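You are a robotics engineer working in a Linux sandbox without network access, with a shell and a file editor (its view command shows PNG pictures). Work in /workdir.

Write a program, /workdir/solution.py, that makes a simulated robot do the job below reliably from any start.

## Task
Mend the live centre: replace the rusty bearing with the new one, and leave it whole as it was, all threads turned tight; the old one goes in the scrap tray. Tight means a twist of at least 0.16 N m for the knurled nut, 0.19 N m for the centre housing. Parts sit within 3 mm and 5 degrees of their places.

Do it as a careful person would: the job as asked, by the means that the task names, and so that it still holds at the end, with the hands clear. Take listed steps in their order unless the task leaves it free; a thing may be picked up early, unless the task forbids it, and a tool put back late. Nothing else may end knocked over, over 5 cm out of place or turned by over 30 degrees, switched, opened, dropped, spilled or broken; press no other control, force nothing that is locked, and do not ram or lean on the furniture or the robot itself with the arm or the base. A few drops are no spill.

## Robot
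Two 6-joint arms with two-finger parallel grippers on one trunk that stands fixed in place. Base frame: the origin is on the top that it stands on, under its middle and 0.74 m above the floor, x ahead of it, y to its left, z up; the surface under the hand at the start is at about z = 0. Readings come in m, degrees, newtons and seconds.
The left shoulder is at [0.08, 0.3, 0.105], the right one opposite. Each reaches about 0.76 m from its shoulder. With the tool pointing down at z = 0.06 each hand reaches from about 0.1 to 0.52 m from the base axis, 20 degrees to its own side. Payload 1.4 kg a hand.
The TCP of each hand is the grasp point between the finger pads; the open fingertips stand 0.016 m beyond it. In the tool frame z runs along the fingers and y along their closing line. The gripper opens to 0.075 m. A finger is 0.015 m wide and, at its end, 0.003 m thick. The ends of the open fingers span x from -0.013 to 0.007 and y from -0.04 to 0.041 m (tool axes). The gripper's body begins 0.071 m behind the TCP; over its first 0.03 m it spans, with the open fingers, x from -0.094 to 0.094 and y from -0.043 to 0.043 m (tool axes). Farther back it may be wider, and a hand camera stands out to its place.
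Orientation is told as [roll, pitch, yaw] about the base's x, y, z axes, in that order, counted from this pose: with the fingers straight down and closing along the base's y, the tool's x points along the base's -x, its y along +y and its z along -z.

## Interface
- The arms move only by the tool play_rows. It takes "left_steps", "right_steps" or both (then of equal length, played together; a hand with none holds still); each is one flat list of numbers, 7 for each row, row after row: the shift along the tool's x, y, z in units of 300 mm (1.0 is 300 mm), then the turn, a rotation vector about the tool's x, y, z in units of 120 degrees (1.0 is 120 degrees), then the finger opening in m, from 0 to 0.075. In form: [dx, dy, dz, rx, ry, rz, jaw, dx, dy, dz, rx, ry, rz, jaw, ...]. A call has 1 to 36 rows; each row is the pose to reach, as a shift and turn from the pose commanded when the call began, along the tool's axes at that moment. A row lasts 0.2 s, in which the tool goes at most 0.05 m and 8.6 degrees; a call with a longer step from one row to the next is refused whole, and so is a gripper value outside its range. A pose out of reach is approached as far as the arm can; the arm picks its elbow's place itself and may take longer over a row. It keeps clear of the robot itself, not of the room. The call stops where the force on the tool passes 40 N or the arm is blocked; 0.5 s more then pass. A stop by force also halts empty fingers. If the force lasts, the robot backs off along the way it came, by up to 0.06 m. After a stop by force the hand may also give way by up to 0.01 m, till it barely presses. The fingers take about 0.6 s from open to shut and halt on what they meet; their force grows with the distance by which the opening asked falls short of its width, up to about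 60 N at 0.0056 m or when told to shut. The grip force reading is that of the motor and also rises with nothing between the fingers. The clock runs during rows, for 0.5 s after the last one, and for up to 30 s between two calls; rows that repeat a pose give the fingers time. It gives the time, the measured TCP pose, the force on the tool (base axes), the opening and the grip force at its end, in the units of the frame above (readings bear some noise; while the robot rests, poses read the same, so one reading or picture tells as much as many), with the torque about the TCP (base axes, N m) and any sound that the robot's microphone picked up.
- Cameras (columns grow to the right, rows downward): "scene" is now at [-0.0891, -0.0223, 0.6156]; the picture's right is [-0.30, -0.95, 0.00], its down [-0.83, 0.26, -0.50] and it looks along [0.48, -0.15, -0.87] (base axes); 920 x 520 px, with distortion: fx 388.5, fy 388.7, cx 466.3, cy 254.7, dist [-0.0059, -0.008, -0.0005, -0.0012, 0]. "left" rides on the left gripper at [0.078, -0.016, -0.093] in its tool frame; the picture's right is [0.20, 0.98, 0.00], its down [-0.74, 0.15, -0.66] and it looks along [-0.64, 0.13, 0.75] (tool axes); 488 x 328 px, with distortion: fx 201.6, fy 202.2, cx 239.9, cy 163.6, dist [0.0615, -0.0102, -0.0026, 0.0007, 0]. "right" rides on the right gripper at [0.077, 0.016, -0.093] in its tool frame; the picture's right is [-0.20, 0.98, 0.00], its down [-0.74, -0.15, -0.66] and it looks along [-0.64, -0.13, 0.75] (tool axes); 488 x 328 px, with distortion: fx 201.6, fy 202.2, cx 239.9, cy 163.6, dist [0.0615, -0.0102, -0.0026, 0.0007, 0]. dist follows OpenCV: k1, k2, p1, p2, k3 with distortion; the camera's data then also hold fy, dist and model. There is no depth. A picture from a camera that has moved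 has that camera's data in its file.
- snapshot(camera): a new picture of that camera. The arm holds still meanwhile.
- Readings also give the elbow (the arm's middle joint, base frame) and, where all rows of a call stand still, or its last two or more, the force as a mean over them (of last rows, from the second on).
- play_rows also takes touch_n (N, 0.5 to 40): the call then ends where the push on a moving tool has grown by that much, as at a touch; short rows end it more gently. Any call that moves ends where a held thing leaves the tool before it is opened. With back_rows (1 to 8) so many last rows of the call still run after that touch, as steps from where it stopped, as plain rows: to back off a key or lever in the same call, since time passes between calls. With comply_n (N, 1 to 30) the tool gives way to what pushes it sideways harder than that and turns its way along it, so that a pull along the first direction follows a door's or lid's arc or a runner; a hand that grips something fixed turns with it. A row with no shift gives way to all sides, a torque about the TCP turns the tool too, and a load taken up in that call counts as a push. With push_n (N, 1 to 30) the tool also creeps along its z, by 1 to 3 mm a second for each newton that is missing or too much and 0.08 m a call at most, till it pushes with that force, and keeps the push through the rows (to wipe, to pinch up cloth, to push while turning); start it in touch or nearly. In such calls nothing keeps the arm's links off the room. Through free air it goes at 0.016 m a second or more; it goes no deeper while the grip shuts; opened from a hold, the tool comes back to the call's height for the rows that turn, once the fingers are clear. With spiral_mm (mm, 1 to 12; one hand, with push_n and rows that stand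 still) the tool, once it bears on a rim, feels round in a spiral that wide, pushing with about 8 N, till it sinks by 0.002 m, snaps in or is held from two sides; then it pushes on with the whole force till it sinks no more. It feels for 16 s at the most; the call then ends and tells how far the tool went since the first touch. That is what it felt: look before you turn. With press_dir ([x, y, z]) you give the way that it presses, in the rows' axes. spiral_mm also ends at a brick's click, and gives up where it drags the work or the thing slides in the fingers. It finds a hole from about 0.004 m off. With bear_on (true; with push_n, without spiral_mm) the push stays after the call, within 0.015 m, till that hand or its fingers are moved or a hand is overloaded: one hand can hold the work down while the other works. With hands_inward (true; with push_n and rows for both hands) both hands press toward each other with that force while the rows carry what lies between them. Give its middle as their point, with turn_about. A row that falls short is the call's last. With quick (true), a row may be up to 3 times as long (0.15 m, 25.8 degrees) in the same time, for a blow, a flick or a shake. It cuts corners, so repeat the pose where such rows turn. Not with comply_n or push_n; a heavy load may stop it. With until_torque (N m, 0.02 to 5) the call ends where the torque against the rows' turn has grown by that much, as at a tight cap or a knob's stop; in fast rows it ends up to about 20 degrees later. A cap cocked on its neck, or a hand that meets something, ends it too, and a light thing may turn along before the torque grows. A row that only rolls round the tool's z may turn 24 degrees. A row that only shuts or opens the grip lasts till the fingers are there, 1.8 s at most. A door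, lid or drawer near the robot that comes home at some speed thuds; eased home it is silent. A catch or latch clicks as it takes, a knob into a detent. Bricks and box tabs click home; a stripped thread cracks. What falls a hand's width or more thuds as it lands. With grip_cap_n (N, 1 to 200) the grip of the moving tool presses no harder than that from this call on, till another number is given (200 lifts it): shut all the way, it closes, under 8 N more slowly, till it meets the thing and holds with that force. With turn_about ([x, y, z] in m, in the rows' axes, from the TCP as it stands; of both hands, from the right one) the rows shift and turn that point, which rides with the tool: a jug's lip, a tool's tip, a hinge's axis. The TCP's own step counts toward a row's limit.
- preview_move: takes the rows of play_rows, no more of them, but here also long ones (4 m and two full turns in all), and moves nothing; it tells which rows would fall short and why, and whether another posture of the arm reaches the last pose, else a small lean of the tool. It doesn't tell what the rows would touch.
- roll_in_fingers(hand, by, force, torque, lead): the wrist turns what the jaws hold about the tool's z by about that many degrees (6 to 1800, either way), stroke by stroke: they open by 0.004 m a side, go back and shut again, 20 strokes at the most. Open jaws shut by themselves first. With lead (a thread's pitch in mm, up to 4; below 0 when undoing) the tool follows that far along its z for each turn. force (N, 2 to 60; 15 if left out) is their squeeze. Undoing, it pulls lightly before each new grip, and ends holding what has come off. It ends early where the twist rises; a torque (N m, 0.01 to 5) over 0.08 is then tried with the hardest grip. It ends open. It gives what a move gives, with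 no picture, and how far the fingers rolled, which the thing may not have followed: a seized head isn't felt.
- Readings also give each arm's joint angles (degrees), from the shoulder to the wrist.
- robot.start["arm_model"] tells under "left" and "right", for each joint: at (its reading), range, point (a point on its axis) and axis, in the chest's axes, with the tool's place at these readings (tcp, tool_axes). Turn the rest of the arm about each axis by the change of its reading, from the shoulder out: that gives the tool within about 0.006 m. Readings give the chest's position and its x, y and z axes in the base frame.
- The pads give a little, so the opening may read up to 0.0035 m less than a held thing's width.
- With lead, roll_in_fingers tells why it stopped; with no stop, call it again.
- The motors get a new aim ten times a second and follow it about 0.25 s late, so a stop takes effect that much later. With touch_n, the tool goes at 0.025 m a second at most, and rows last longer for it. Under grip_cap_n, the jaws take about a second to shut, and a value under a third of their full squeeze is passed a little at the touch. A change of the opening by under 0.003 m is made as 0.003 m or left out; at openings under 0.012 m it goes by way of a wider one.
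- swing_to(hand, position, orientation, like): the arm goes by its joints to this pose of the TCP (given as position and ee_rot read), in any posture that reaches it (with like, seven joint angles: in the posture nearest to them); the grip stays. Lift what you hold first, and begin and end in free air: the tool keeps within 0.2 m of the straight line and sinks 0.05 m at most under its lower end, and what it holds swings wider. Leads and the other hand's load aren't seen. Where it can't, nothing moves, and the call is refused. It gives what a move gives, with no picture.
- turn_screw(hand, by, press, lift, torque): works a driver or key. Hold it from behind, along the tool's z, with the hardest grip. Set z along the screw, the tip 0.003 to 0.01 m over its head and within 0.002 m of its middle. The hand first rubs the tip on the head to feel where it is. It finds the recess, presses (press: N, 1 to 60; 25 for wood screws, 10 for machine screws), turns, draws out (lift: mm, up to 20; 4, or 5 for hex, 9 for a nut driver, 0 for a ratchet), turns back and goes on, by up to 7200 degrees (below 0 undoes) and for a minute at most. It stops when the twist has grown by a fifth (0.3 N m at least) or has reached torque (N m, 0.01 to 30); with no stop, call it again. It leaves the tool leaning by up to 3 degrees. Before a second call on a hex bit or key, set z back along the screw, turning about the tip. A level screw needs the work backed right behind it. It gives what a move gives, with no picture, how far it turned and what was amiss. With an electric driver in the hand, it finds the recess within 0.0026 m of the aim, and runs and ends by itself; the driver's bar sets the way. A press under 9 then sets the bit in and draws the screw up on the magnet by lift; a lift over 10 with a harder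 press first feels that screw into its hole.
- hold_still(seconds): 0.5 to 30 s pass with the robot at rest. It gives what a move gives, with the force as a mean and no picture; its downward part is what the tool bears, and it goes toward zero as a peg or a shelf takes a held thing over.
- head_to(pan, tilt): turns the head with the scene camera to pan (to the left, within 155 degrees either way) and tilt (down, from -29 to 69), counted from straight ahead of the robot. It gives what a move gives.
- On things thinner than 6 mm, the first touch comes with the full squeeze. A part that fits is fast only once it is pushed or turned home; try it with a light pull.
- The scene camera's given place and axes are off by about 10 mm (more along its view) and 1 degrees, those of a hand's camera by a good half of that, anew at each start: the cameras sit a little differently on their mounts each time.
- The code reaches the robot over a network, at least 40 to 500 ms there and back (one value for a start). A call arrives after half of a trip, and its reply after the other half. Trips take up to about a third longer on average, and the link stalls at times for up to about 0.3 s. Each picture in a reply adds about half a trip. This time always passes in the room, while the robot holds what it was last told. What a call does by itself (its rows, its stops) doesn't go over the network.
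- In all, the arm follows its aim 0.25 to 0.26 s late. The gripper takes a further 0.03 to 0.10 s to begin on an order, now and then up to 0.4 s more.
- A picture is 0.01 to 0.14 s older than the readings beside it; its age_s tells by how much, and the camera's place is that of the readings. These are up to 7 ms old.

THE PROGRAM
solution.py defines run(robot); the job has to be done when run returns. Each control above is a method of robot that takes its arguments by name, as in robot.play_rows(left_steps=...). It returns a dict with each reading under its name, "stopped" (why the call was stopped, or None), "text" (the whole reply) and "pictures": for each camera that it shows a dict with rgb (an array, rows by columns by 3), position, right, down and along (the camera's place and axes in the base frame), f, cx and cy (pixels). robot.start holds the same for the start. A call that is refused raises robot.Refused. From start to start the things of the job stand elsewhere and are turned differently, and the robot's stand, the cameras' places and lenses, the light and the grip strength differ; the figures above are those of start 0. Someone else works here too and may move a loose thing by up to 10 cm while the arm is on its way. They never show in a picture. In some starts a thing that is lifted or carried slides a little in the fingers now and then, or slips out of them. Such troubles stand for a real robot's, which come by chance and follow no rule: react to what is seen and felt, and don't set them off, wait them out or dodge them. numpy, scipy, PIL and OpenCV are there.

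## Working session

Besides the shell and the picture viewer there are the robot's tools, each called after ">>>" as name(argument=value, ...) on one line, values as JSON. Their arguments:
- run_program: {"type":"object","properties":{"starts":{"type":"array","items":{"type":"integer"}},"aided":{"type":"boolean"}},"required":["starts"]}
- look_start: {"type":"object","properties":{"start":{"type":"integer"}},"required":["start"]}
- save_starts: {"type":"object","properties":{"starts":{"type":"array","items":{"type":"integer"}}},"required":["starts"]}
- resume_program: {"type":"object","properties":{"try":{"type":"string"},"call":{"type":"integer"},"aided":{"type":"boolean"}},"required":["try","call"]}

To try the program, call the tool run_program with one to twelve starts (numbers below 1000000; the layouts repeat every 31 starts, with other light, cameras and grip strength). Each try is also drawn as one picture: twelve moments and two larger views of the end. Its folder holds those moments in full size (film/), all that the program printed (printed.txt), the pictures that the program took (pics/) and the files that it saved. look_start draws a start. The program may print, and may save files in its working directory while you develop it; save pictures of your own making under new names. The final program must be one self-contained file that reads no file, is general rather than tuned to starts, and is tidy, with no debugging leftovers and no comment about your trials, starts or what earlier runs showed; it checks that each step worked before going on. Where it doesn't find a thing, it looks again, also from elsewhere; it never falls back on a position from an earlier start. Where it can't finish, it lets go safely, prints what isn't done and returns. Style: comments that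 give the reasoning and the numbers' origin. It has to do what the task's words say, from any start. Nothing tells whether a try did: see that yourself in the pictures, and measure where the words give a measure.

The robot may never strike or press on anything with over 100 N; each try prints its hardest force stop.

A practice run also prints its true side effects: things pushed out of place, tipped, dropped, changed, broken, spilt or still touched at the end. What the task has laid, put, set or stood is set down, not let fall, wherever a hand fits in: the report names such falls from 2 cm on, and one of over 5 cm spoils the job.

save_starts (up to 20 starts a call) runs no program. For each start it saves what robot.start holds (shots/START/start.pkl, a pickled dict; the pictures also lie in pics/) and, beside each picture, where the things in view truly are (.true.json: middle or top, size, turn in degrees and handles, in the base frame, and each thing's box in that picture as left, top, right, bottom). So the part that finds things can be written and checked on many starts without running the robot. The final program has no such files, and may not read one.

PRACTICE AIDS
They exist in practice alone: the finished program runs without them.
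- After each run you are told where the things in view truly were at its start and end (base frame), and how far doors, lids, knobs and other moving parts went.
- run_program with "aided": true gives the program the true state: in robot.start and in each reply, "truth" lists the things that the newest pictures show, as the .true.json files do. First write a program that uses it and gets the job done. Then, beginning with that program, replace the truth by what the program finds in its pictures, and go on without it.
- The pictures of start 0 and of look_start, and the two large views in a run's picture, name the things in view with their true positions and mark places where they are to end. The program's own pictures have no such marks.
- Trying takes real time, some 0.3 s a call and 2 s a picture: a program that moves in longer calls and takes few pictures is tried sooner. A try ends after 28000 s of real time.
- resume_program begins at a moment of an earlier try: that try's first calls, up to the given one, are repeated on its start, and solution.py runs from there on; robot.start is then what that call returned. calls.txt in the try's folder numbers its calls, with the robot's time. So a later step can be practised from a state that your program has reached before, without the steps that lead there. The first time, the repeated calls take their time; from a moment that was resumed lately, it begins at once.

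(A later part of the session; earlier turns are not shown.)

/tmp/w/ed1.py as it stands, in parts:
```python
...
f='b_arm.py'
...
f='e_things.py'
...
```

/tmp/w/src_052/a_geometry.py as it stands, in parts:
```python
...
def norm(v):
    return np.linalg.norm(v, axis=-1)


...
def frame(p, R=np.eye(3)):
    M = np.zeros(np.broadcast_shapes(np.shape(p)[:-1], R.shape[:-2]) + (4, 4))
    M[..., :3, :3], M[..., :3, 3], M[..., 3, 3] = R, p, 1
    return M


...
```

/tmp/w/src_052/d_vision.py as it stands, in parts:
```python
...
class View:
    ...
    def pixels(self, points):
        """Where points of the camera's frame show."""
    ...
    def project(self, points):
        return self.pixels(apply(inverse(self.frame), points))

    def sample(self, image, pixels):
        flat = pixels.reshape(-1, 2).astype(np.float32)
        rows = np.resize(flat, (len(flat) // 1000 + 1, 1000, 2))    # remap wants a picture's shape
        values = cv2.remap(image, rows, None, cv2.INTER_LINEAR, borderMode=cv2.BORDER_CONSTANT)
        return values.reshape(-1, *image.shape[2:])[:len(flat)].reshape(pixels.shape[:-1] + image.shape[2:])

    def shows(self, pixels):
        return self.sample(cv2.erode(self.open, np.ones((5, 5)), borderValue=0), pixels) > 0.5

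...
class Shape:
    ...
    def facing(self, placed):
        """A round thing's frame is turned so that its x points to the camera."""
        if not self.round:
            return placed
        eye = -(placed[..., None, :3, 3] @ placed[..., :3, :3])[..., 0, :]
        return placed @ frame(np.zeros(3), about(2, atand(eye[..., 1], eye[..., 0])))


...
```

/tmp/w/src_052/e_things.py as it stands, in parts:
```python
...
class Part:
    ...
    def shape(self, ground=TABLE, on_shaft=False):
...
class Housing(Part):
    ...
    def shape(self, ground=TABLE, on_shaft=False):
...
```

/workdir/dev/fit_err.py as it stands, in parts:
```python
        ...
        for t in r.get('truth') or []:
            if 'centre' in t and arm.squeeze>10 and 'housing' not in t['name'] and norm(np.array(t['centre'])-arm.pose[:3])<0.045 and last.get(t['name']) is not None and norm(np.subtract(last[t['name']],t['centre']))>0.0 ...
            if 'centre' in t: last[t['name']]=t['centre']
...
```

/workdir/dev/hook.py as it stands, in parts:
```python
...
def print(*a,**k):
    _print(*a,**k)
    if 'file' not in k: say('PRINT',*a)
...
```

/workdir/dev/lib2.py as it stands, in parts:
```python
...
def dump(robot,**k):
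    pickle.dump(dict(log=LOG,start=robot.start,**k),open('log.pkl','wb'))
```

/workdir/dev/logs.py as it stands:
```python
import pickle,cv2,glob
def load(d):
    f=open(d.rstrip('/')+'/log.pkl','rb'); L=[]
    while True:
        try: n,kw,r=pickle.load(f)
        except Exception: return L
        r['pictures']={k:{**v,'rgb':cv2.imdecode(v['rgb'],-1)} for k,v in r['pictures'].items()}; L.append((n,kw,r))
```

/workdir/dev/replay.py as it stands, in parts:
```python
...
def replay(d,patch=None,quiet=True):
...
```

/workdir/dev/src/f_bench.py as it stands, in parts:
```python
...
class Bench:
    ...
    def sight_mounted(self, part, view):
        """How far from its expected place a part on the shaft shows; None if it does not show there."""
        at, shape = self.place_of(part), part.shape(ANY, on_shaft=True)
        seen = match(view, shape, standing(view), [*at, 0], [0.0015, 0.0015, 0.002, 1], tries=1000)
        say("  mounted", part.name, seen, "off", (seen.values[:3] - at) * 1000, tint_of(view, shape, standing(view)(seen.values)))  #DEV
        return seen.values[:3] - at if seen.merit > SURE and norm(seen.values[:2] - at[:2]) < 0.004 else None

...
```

View /tmp/w/m.png

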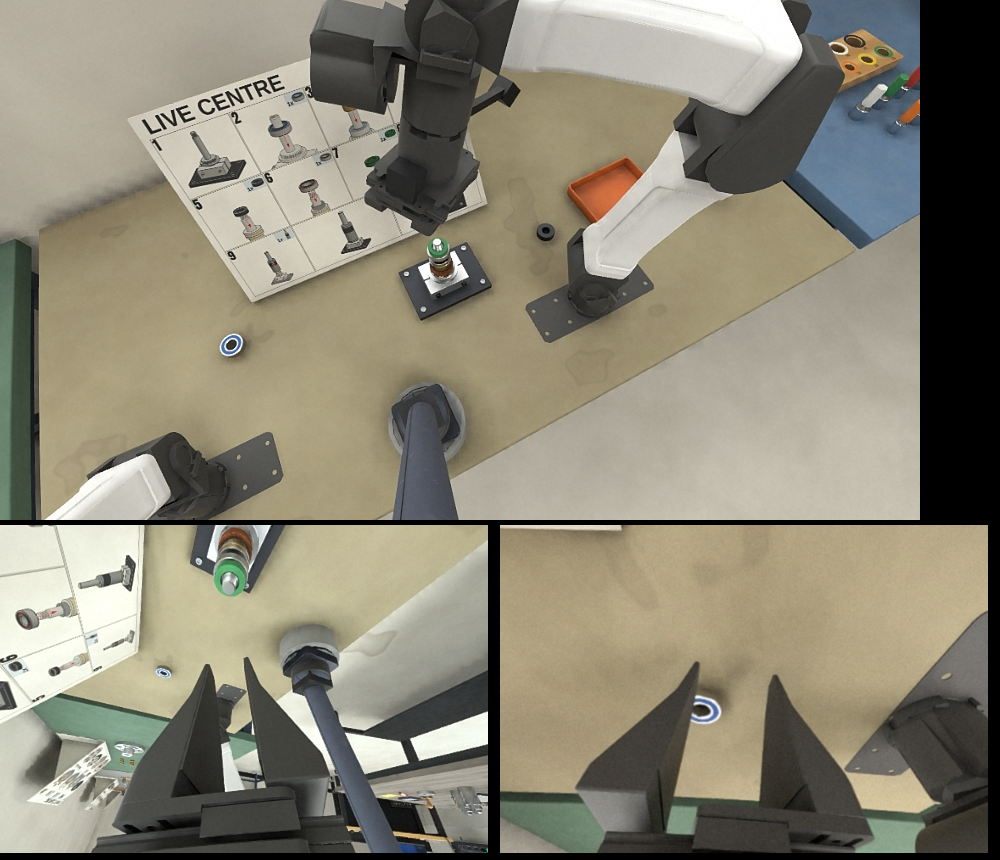

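```bash
cd /workdir; cat runs/054_start148/pics/116_right.json | head -c 900; echo; cat dev/replay.py | head -40; cat dev/dry.py | head -80
```

```text
{"position": [0.2075, -0.2062, 0.294], "right": [-0.9159, -0.3834, -0.1191], "down": [-0.2862, 0.4155, 0.8634], "along": [-0.2816, 0.8249, -0.4903], "f": 201.6, "cx": 239.9, "cy": 163.6, "fy": 202.2, "dist": [0.0615, -0.0102, -0.0026, 0.0007, 0], "model": "radial", "age_s": 0.038}
"""Replays a run's own solution.py against its log.  replay(dir, patch) : patch(ns) may wrap things."""
import sys,os,pickle,cv2,numpy as np,tempfile
class Refused(Exception): pass
class Done(BaseException): pass
def entries(d):
    f=open(d.rstrip('/')+'/log.pkl','rb')
    while True:
        try: n,kw,r=pickle.load(f)
        except Exception: return
        r['pictures']={k:{**v,'rgb':cv2.imdecode(v['rgb'],-1)} for k,v in r['pictures'].items()}; yield n,kw,r
class Fake:
    Refused=Refused
    def __init__(s,d,ns): s.it=entries(d); s.start=next(s.it)[2]; s.ns=ns; s.n=0; s.last=s.start; ns['_LAST']['truth']=s.start.get('truth')
    def __getattr__(s,name):
        def call(**kw):
            try: n,k,r=next(s.it)
            except StopIteration: raise Done()
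            assert n==name,(n,name,s.n)
            for key in k:
                if key.endswith('_steps'): assert len(k[key])==len(kw[key]) and np.allclose(k[key],kw[key],atol=1e-5),('diverged',s.n)
            if 'refused' in r: raise Refused(r['refused'])
            s.n+=1; s.last=r; s.ns['_LAST']['n']=s.n
            if r.get('truth'): s.ns['_LAST']['truth']=r['truth']
            return r
        return call
def replay(d,patch=None,quiet=True):
    import types
    mod=types.ModuleType('sol'); sys.modules['sol']=mod; ns=mod.__dict__
    exec(compile(open(d+'/solution.py').read(),d+'/solution.py','exec'),ns)
    if quiet: ns['say']=lambda *a:None; ns['print']=lambda *a,**k:None
    ns['keep_view']=lambda *a:None
    fake=Fake(d,ns); ns['FAKE']=fake
    if patch: patch(ns)
    try: ns['_run'](fake)
    except Done: pass
    return ns
"""Kinematic dry run of the whole job: python3 dev/dry.py [-v] starts..."""
import sys,glob,pickle,json,time,builtins,traceback; sys.path[:0]=['/workdir/dev','/workdir/dev/src']
from logs import load
V='-v' in sys.argv; 
builtins.say=(lambda *a:print(*a)) if V else (lambda *a:None); builtins.keep_view=lambda *a:None; builtins.tint_of=lambda *a:''; builtins.check_held=lambda a:None
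import g_job,b_arm
from g_job import *
np.set_printoptions(precision=3,suppress=True,linewidth=200)
class Robot:
    class Refused(Exception): pass
    def __init__(s,k):
        d=sorted(glob.glob(f'/workdir/runs/017_start{k}')+glob.glob(f'/workdir/runs/019_start{k}')+glob.glob(f'/workdir/runs/020_start{k}')+glob.glob(f'/workdir/runs/02[3-9]_start{k}'))
        for x in d[::-1]:
            L=load(x); P=[l[2] for l in L if l[0]=='snapshot' and 'scene' in l[2]['pictures']]
            if P: break
        s.start=L[0][2]; s.pic=P[0]; s.k=k
    def head_to(s,**k): pass
    def snapshot(s,**k): return s.pic
class FV:
    layers=np.ones((2,2,4))
    def project(s,p): return p
    def sample(s,im,p): return np.ones(len(p))
J=[None]; S={}
def follow(arm,q,jaw=None,rest=0,load=None,**o):
    job=J[0]; poses=arm.placed(q,arm.error)[:,:3,3]; n=len(q)
    arm.stopped=''; arm.twist=0.4
    if 'until_torque' in o and J[0].now.turned<0: arm.stopped='torque'; return False
    dense=np.vstack([np.linspace(a,b,5)[1:] for a,b in zip([arm.q,*q],q)])
    near=[p for p in job.parts if p.spot is not None and norm(poses[:,:2]-p.spot[:2]).min()<0.018]
    w=near+(['shaft'] if norm(poses[:,:2]-job.fixture[:2]).max()<0.04 else [])+(['tray'] if job.tray is not None and norm(poses[:,:2]-job.tray[:2]).max()<0.03 else [])
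    bl=job.blocks(arm,w); c,r=body(arm,dense); D=distances(c,bl)-r[:,None]; k=np.unravel_index(D.argmin(),D.shape)
    sc=self_clearance(arm,dense).min(); lim=np.minimum(dense-arm.chain.limits[0],arm.chain.limits[1]-dense).min(0)
    who=[f.name for f in traceback.extract_stack() if f.filename.endswith(('g_job.py','f_bench.py'))][2:] or ['stow']
    S['rows']+=n+rest+4; S['calls']+=1
    if D.min()<0.006 or sc<0.001 or lim.min()<1.5: S['warn'].append(f"{S['step']} {'/'.join(who)} room {D.min()*1000:.0f} (start {D[0].min()*1000:.0f}) ball {k[1]} block {k[2]} self {sc*1000:.0f} lim j{lim.argmin()+1} {lim.min():.1f}")
    if job.housing.spot is not None and job.housing not in w: S['hous']=min(S['hous'],(distances(c,job.housing.blocks(job.housing.spot))-r[:,None]).min())
    arm.q=q[-1]; arm.aim=arm.q; arm.way=np.zeros(6); arm.miss=np.zeros(6)
    if jaw is not None: arm.jaw=float(np.ravel(jaw)[-1])
    if load is not None: arm.load=load
    return True
Arm.steer=follow; Arm.has=lambda s,p,slid=0:s.jaw==0
def touch(s,pose,beyond=0): s.line(pose,step=0.008,rest=1); return 0.0
Arm.touch_down=touch
class Dry(Job):
    def look(s,arm): S['looks']+=1; return FV()
    def sight_fixture(s,arm): arm.calibrated=True; return s.look(arm)
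    def sight_held(s,*a): return True
    def sight_taken(s,*a): pass
    def sight_mounted(s,part,view,*a): return np.zeros(3)
    def watch(s): pass
    def find_camera(s,arm,view): arm.camera_share=1; arm.camera=arm.told_camera
    def draw_out(s,arm,part):
        b=part.spot; Job.draw_out(s,arm,part); print('    draw_out',part.name,arm.side,b,part.spot)
    def gauge(s,arm): pass
    def is_bare(s,*a): return True
    def sight_loose(s,arm,part): s.look(arm); return True
    def spy_tray(s,view): return True if isinstance(view,FV) else Job.spy_tray(s,view)
    def map_table(s):
        Job.map_table(s)
        if s.robot.k==0: s.tray=np.array([0.15,-0.49,0,92])
    def start_thread(s,*a): return True
    def stroke(s,part,first,last,*a,**k):
        s.now=part; t=part.turned; r=Job.stroke(s,part,first,last,*a,**k)
        if r: part.turned=0
        return r
    def swing(s,part):
        r=Job.swing(s,part); S['swing'][part.name[:3]]=tuple(map(int,r)); return r
    def carry(s,part,put):
        S['step']=f'{part.name}:{put.__name__}'; return Job.carry(s,part,put)
    def recover(s): raise RuntimeError('recover')
    def set_down(s,arm,part,spot,*a):
        S['spots'].append((part.name[:3],arm.side[0],*(spot[:2]*1000).round().astype(int).tolist())); Job.set_down(s,arm,part,spot,*a)
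if __name__=='__main__':
  for k in [int(a) for a in sys.argv[1:] if a!='-v'] or range(31):
    S.update(rows=0,calls=0,looks=0,warn=[],step='',swing={},hous=9,spots=[]); t=time.time()
    job=J[0]=Dry(Robot(k)); g_job.print=(lambda *a: print('   ',*a) if 'is tight' not in a[0] else None)
    try: job.mend(); res='ok'
    except Exception as e: res=f"FAIL {S['step']} {e} "+' '.join(f'{f.name}:{f.lineno}' for f in traceback.extract_tb((e.__context__ or e).__traceback__))
    print(k,job.arm and job.arm.side,res,f"t~{S['rows']*0.2:.0f} calls {S['calls']} looks {S['looks']} cpu {time.time()-t:.0f} swing {S['swing']} hous {S['hous']*1000:.0f} {[x for x in S['spots'] if x[0] in('cen','new','rus')]}")
    if V: print(S['spots'])
```

```bash
cd /workdir; cat dev/mkset.py | head -50; cat dev/dset.py | head -40; ls /tmp/w | head -100; df -h /tmp /workdir | tail -2; free -g | head -2
```

```text
"""Replays the filter over logged runs; saves hand views with truth: mkset.py out.pkl dirs..."""
import sys,builtins,pickle,re; sys.path[:0]=['/workdir/dev','/workdir/dev/src']
from logs import load
builtins.say=lambda *a:None; builtins.keep_view=lambda *a:None; builtins.tint_of=lambda *a:''; builtins.check_held=lambda a:None
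from g_job import *
np.set_printoptions(precision=1,suppress=True,linewidth=200)
OUT=[]
for d in sys.argv[2:]:
    L=load(d); s=int(d.split('start')[1].rstrip('/'))
    class R: start=L[0][2]
    b=Bench(R)
    for a in b.arms: b.find_camera(a,R.start['pictures'][a.side],a.opening)
    m=re.findall(r'fixture \[.*?\] \[(.*?)\] \n',open(d+'/out.txt').read())[1]; b.fixture=np.array(eval(m))*[1,1,0,1]; fx=b.fixture[:3]
    b.free=np.vstack([fx+circle(r,0,60) for r in (0.1,0.13,0.17,0.22,0.3)]); b.free=b.free[(b.free[:,0]>0.03)&(b.free[:,0]<0.3)]
    errs=[]; n=0; seen={}
    for k,(name,kw,r) in enumerate(L[1:],1):
        if 'refused' in r: continue
        if name=='snapshot' and kw['camera']!='scene':
            arm=b.arms[kw['camera']=='right']
            class RR:
                def snapshot(camera): return r
            b.robot=RR; v=b.look(arm); at=norm(arm.pose[:2]-fx[:2])<0.03 or not arm.calibrated
            if at:
                try: v=b.sight_fixture(arm)
                except Trouble: print('  not seen',k)
            T={t['name']:t for t in r.get('truth') or [] if 'centre' in t}
            if arm.squeeze>10:
                for t in T.values():
                    if norm(np.array(t['centre'])-arm.pose[:3])<0.03: errs.append(apply(inverse(arm.tool),np.array([t['centre']]))[0]*1000)
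            if n<(60 if s not in (1,3) else 36): OUT.append(dict(run=d,k=k,side=arm.side,png=cv2.imencode('.png',r['pictures'][arm.side]['rgb'])[1],pic={a:c for a,c in r['pictures'][arm.side].items() if a!='rgb'},frame=v.frame,tool=arm.tool,camera=arm.camera,opening=arm.opening,squeeze=arm.squeeze,truth=T,fixture=b.fixture,at=at,free=b.free))
            n+=1
        elif 'left_position' in r:
            for a in b.arms: a.read(r)
    print(d,n,arm.steady*([1]*6+[1e3]*3+[1,1]),'held in tool: y',np.array(errs)[:,1],'x',np.array(errs)[:,0])
pickle.dump(OUT,open(sys.argv[1],'wb'))
import sys,builtins,pickle; sys.path[:0]=['/workdir/dev','/workdir/dev/src']
builtins.say=lambda *a:None; builtins.keep_view=lambda *a:None; builtins.tint_of=lambda *a:''; builtins.check_held=lambda a:None
from g_job import *
import viz
np.set_printoptions(precision=2,suppress=True,linewidth=200)
NAMES={'knurled nut':'knurled nut','green seal':'green seal','red bearing':'red bearing','black distance ring':'distance ring','thrust race':'thrust race','brass sleeve':'brass spacer','rusty bearing':'rusty bearing','new bearing':'new bearing','centre housing':'centre housing'}
PARTS={p.name:p for p in parts()}
def view_of(s):
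    v=View({**s['pic'],'rgb':cv2.imdecode(s['png'],-1)}); v.frame=s['frame']
    for side in (-1,1):
        for hull in FINGER_HULLS: v.hide(apply(inverse(s['camera']),finger_points(s['opening'],side,hull)))
    f=s['free']; v.learn_table(f[norm(f[:,:2]-v.frame[:2,3]).argsort()[:300]]); return v
def cases(S):
    for s in S:
        top=max([t['centre'][2] for t in s['truth'].values() if norm(np.array(t['centre'][:2])-s['fixture'][:2])<0.004 and not(s['squeeze']>10 and norm(np.array(t['centre'])-s['tool'][:3,3])<0.06)] or [0])
        for n,t in s['truth'].items():
            if n not in NAMES: continue
            c=np.array(t['centre']); p=PARTS[NAMES[n]]; foot=c-p.height/2*UP; d=norm(c-s['tool'][:3,3])
            if s['squeeze']>10 and d<(0.06 if 'housing' in n else 0.03): kind='held'
            elif norm(c[:2]-s['fixture'][:2])<0.004: kind='mounted' if c[2]==top and ('housing' in n or 'centre housing' not in s['truth'] or norm(np.array(s['truth']['centre housing']['centre'][:2])-c[:2])>0.01) else None
            else: kind='loose' if foot[2]<0.003 else None
            if kind: yield s,p,foot,kind,d
P.pkl
a.png
aims.py
balks.py
band.py
basin.py
d0.txt
d1.txt
d2a.txt
d2b.txt
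dips.py
dryA.txt
dryB.txt
e1.py
e2.py
e3.py
e30.py
e31.py
e4.py
e40.py
e41.py
e42.py
e45.py
e45b.py
e48.py
ed1.py
ed2.py
f0.txt
f1.txt
final_054.py
fitb.pkl
fitb.py
fitb0.pkl
fitb1.pkl
fitb2.py
fitc.py
fitd.py
g1.py
grab.py
grab_031_start50.pkl
grab_032_start101.pkl
grab_032_start102.pkl
grab_037_start55.pkl
grab_037_start86.pkl
grab_041_start61.pkl
grab_041_start69.pkl
grab_041_start81.pkl
h.py
h1.py
hb.py
he.py
headnew.py
hyst.pkl
hyst.py
hyst2.py
hyst3.py
l4.py
l4b.py
l7.py
m.png
mast.py
mast2.py
mv.py
nb.py
nut.py
o1
o2
oddm.py
oddset.pkl
oddset.py
old61.pkl
p4.py
pre.py
r1.py
r16.pkl
r16.py
r16b.py
r2.py
rb.py
reach2.py
reach3.py
reachmap.py
set1.pkl
sh.py
show.py
sl.py
slips.py
snaps.py
src_026
src_030
src_031
src_032
src_037
src_040
src_041pre
src_042
src_044
src_045
src_049
src_050
/dev/vda        252G   14G   68G  17% /
/dev/vda        252G   14G   68G  17% /
               total        used        free      shared  buff/cache   available
Mem:               3           0           3           0           0           3
```

```bash
cd /workdir; cat /tmp/w/oddset.py; cat /tmp/w/grab.py | head -40; ls -la /tmp/w/oddset.pkl
```

```text
import sys,glob,pickle,builtins,numpy as np,cv2
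sys.path[:0]=['/workdir/dev','/workdir/dev/src']
from logs import load
out=[]
for d in sorted(glob.glob('/workdir/runs/040_*')):
    D=pickle.load(open(d+'/odd.pkl','rb')); L=[l for l in load(d) if 'refused' not in l[2]]
    for x in D:
        r=L[x['n']][2]; assert L[x['n']][0]=='snapshot'
        cam=L[x['n']][1]['camera']; x['pic']=r['pictures'][cam]; x['run']=d[-7:].split('_')[-1]; x['camera']=cam; out.append(x)
pickle.dump(out,open('/tmp/w/oddset.pkl','wb')); print(len(out))
"""grab.py run_dir n1 n2 ... : pickles the views (and job state) of these snapshots"""
import sys,pickle,copy; sys.path.insert(0,'/workdir/dev'); from replay import *
d=sys.argv[1]; want=set(map(int,sys.argv[2:])); out={}
def patch(ns):
    for name in ('look','head_look'):
        def wrap(f):
            def g(self,*a,**k):
                v=f(self,*a,**k); n=ns['_LAST']['n']
                if n in want:
                    out[n]=dict(view={k:copy.deepcopy(x) for k,x in v.__dict__.items() if k!='drawn'},job={k:getattr(self,k,None) for k in('fixture','tray','leaflet','free','wall')},parts=[dict(p.__dict__) for p in self.parts],truth=ns['_LAST']['truth'])
                    if len(out)==len(want): raise Done()
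                return v
            return g
        setattr(ns['Bench'],name,wrap(getattr(ns['Bench'],name)))
replay(d,patch); pickle.dump(out,open('/tmp/w/grab_'+d.rstrip('/').split('/')[-1]+'.pkl','wb')); print(list(out))
-rw-r--r-- 1 agent agent 212952021 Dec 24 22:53 /tmp/w/oddset.pkl
```

```bash
cd /workdir; cat > /tmp/w/conf.py <<'E'
import sys,pickle,copy,numpy as np; sys.path.insert(0,'/workdir/dev'); from replay import *
NAMES={'knurled nut':'knurled nut','green seal':'green seal','red bearing':'red bearing','black distance ring':'distance ring','thrust race':'thrust race','brass sleeve':'brass spacer','rusty bearing':'rusty bearing','new bearing':'new bearing'}
def do(d):
    out=[]; cnt=[0]
    def patch(ns):
        def wrap(f,kind):
            def g(self,*a,**k):
                v=f(self,*a,**k); cnt[0]+=1
                if cnt[0]%3: return v
                st=ns['RANDOM'].bit_generator.state
                for t in ns['_LAST']['truth'] or []:
                    if t['name'] in NAMES and t['foot_top_z'][0]<0.002 and t['tilt'] in (0,180):
                        c=np.array(t['centre']); foot=c*[1,1,0]
                        if not v.shows(v.project(c+ns['circle'](0.02,0,8))).all(): continue
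                        res={}; P=[p for p in self.parts if p is not self.housing]
                        me=[p for p in P if p.name==NAMES[t['name']]][0]
                        own=ns['match'](v,me.shape(),ns['standing'](v),[*foot,0],[0.006,0.006,0.001,1],v.gap,tries=600)
                        for p in P:
                            m=own if p is me else ns['match'](v,p.shape(),ns['standing'](v),own.values,[0.003,0.003,0.001,1],v.gap,tries=300)
                            px=v.pixels(ns['apply'](p.shape().facing(ns['standing'](v)(m.values)),p.shape().spots))
                            res[p.name]=(m.outline,m.contrast,m.colour,v.sample(v.layers,px)[:,:3])
                        out.append(dict(run=d,n=ns['_LAST']['n'],kind=kind,true=me.name,dist=float(np.linalg.norm(c-v.frame[:3,3])),res=res))
                ns['RANDOM'].bit_generator.state=st
                return v
            return g
        ns['Bench'].look=wrap(ns['Bench'].look,'hand'); ns['Bench'].head_look=wrap(ns['Bench'].head_look,'head')
    try: replay(d,patch)
    except AssertionError as e: print('stop',e)
    return out
for d in sys.argv[1:]:
    o=do(d); pickle.dump(o,open('/tmp/w/conf_'+d.split('/')[-1]+'.pkl','wb')); print(d,len(o),flush=True)
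E
export OMP_NUM_THREADS=1 OPENBLAS_NUM_THREADS=1
(timeout 560 python3 /tmp/w/conf.py runs/053_start13{0,2,3,5,7} > /tmp/w/c1.txt 2>&1 &  timeout 560 python3 /tmp/w/conf.py runs/053_start{138,139,140,141,72} > /tmp/w/c2.txt 2>&1; wait); cat /tmp/w/c1.txt /tmp/w/c2.txt
```

```text
runs/053_start130 28
runs/053_start132 38
runs/053_start133 27
runs/053_start135 38
runs/053_start137 51
runs/053_start138 39
runs/053_start139 30
runs/053_start140 23
runs/053_start141 40
runs/053_start72 29
```

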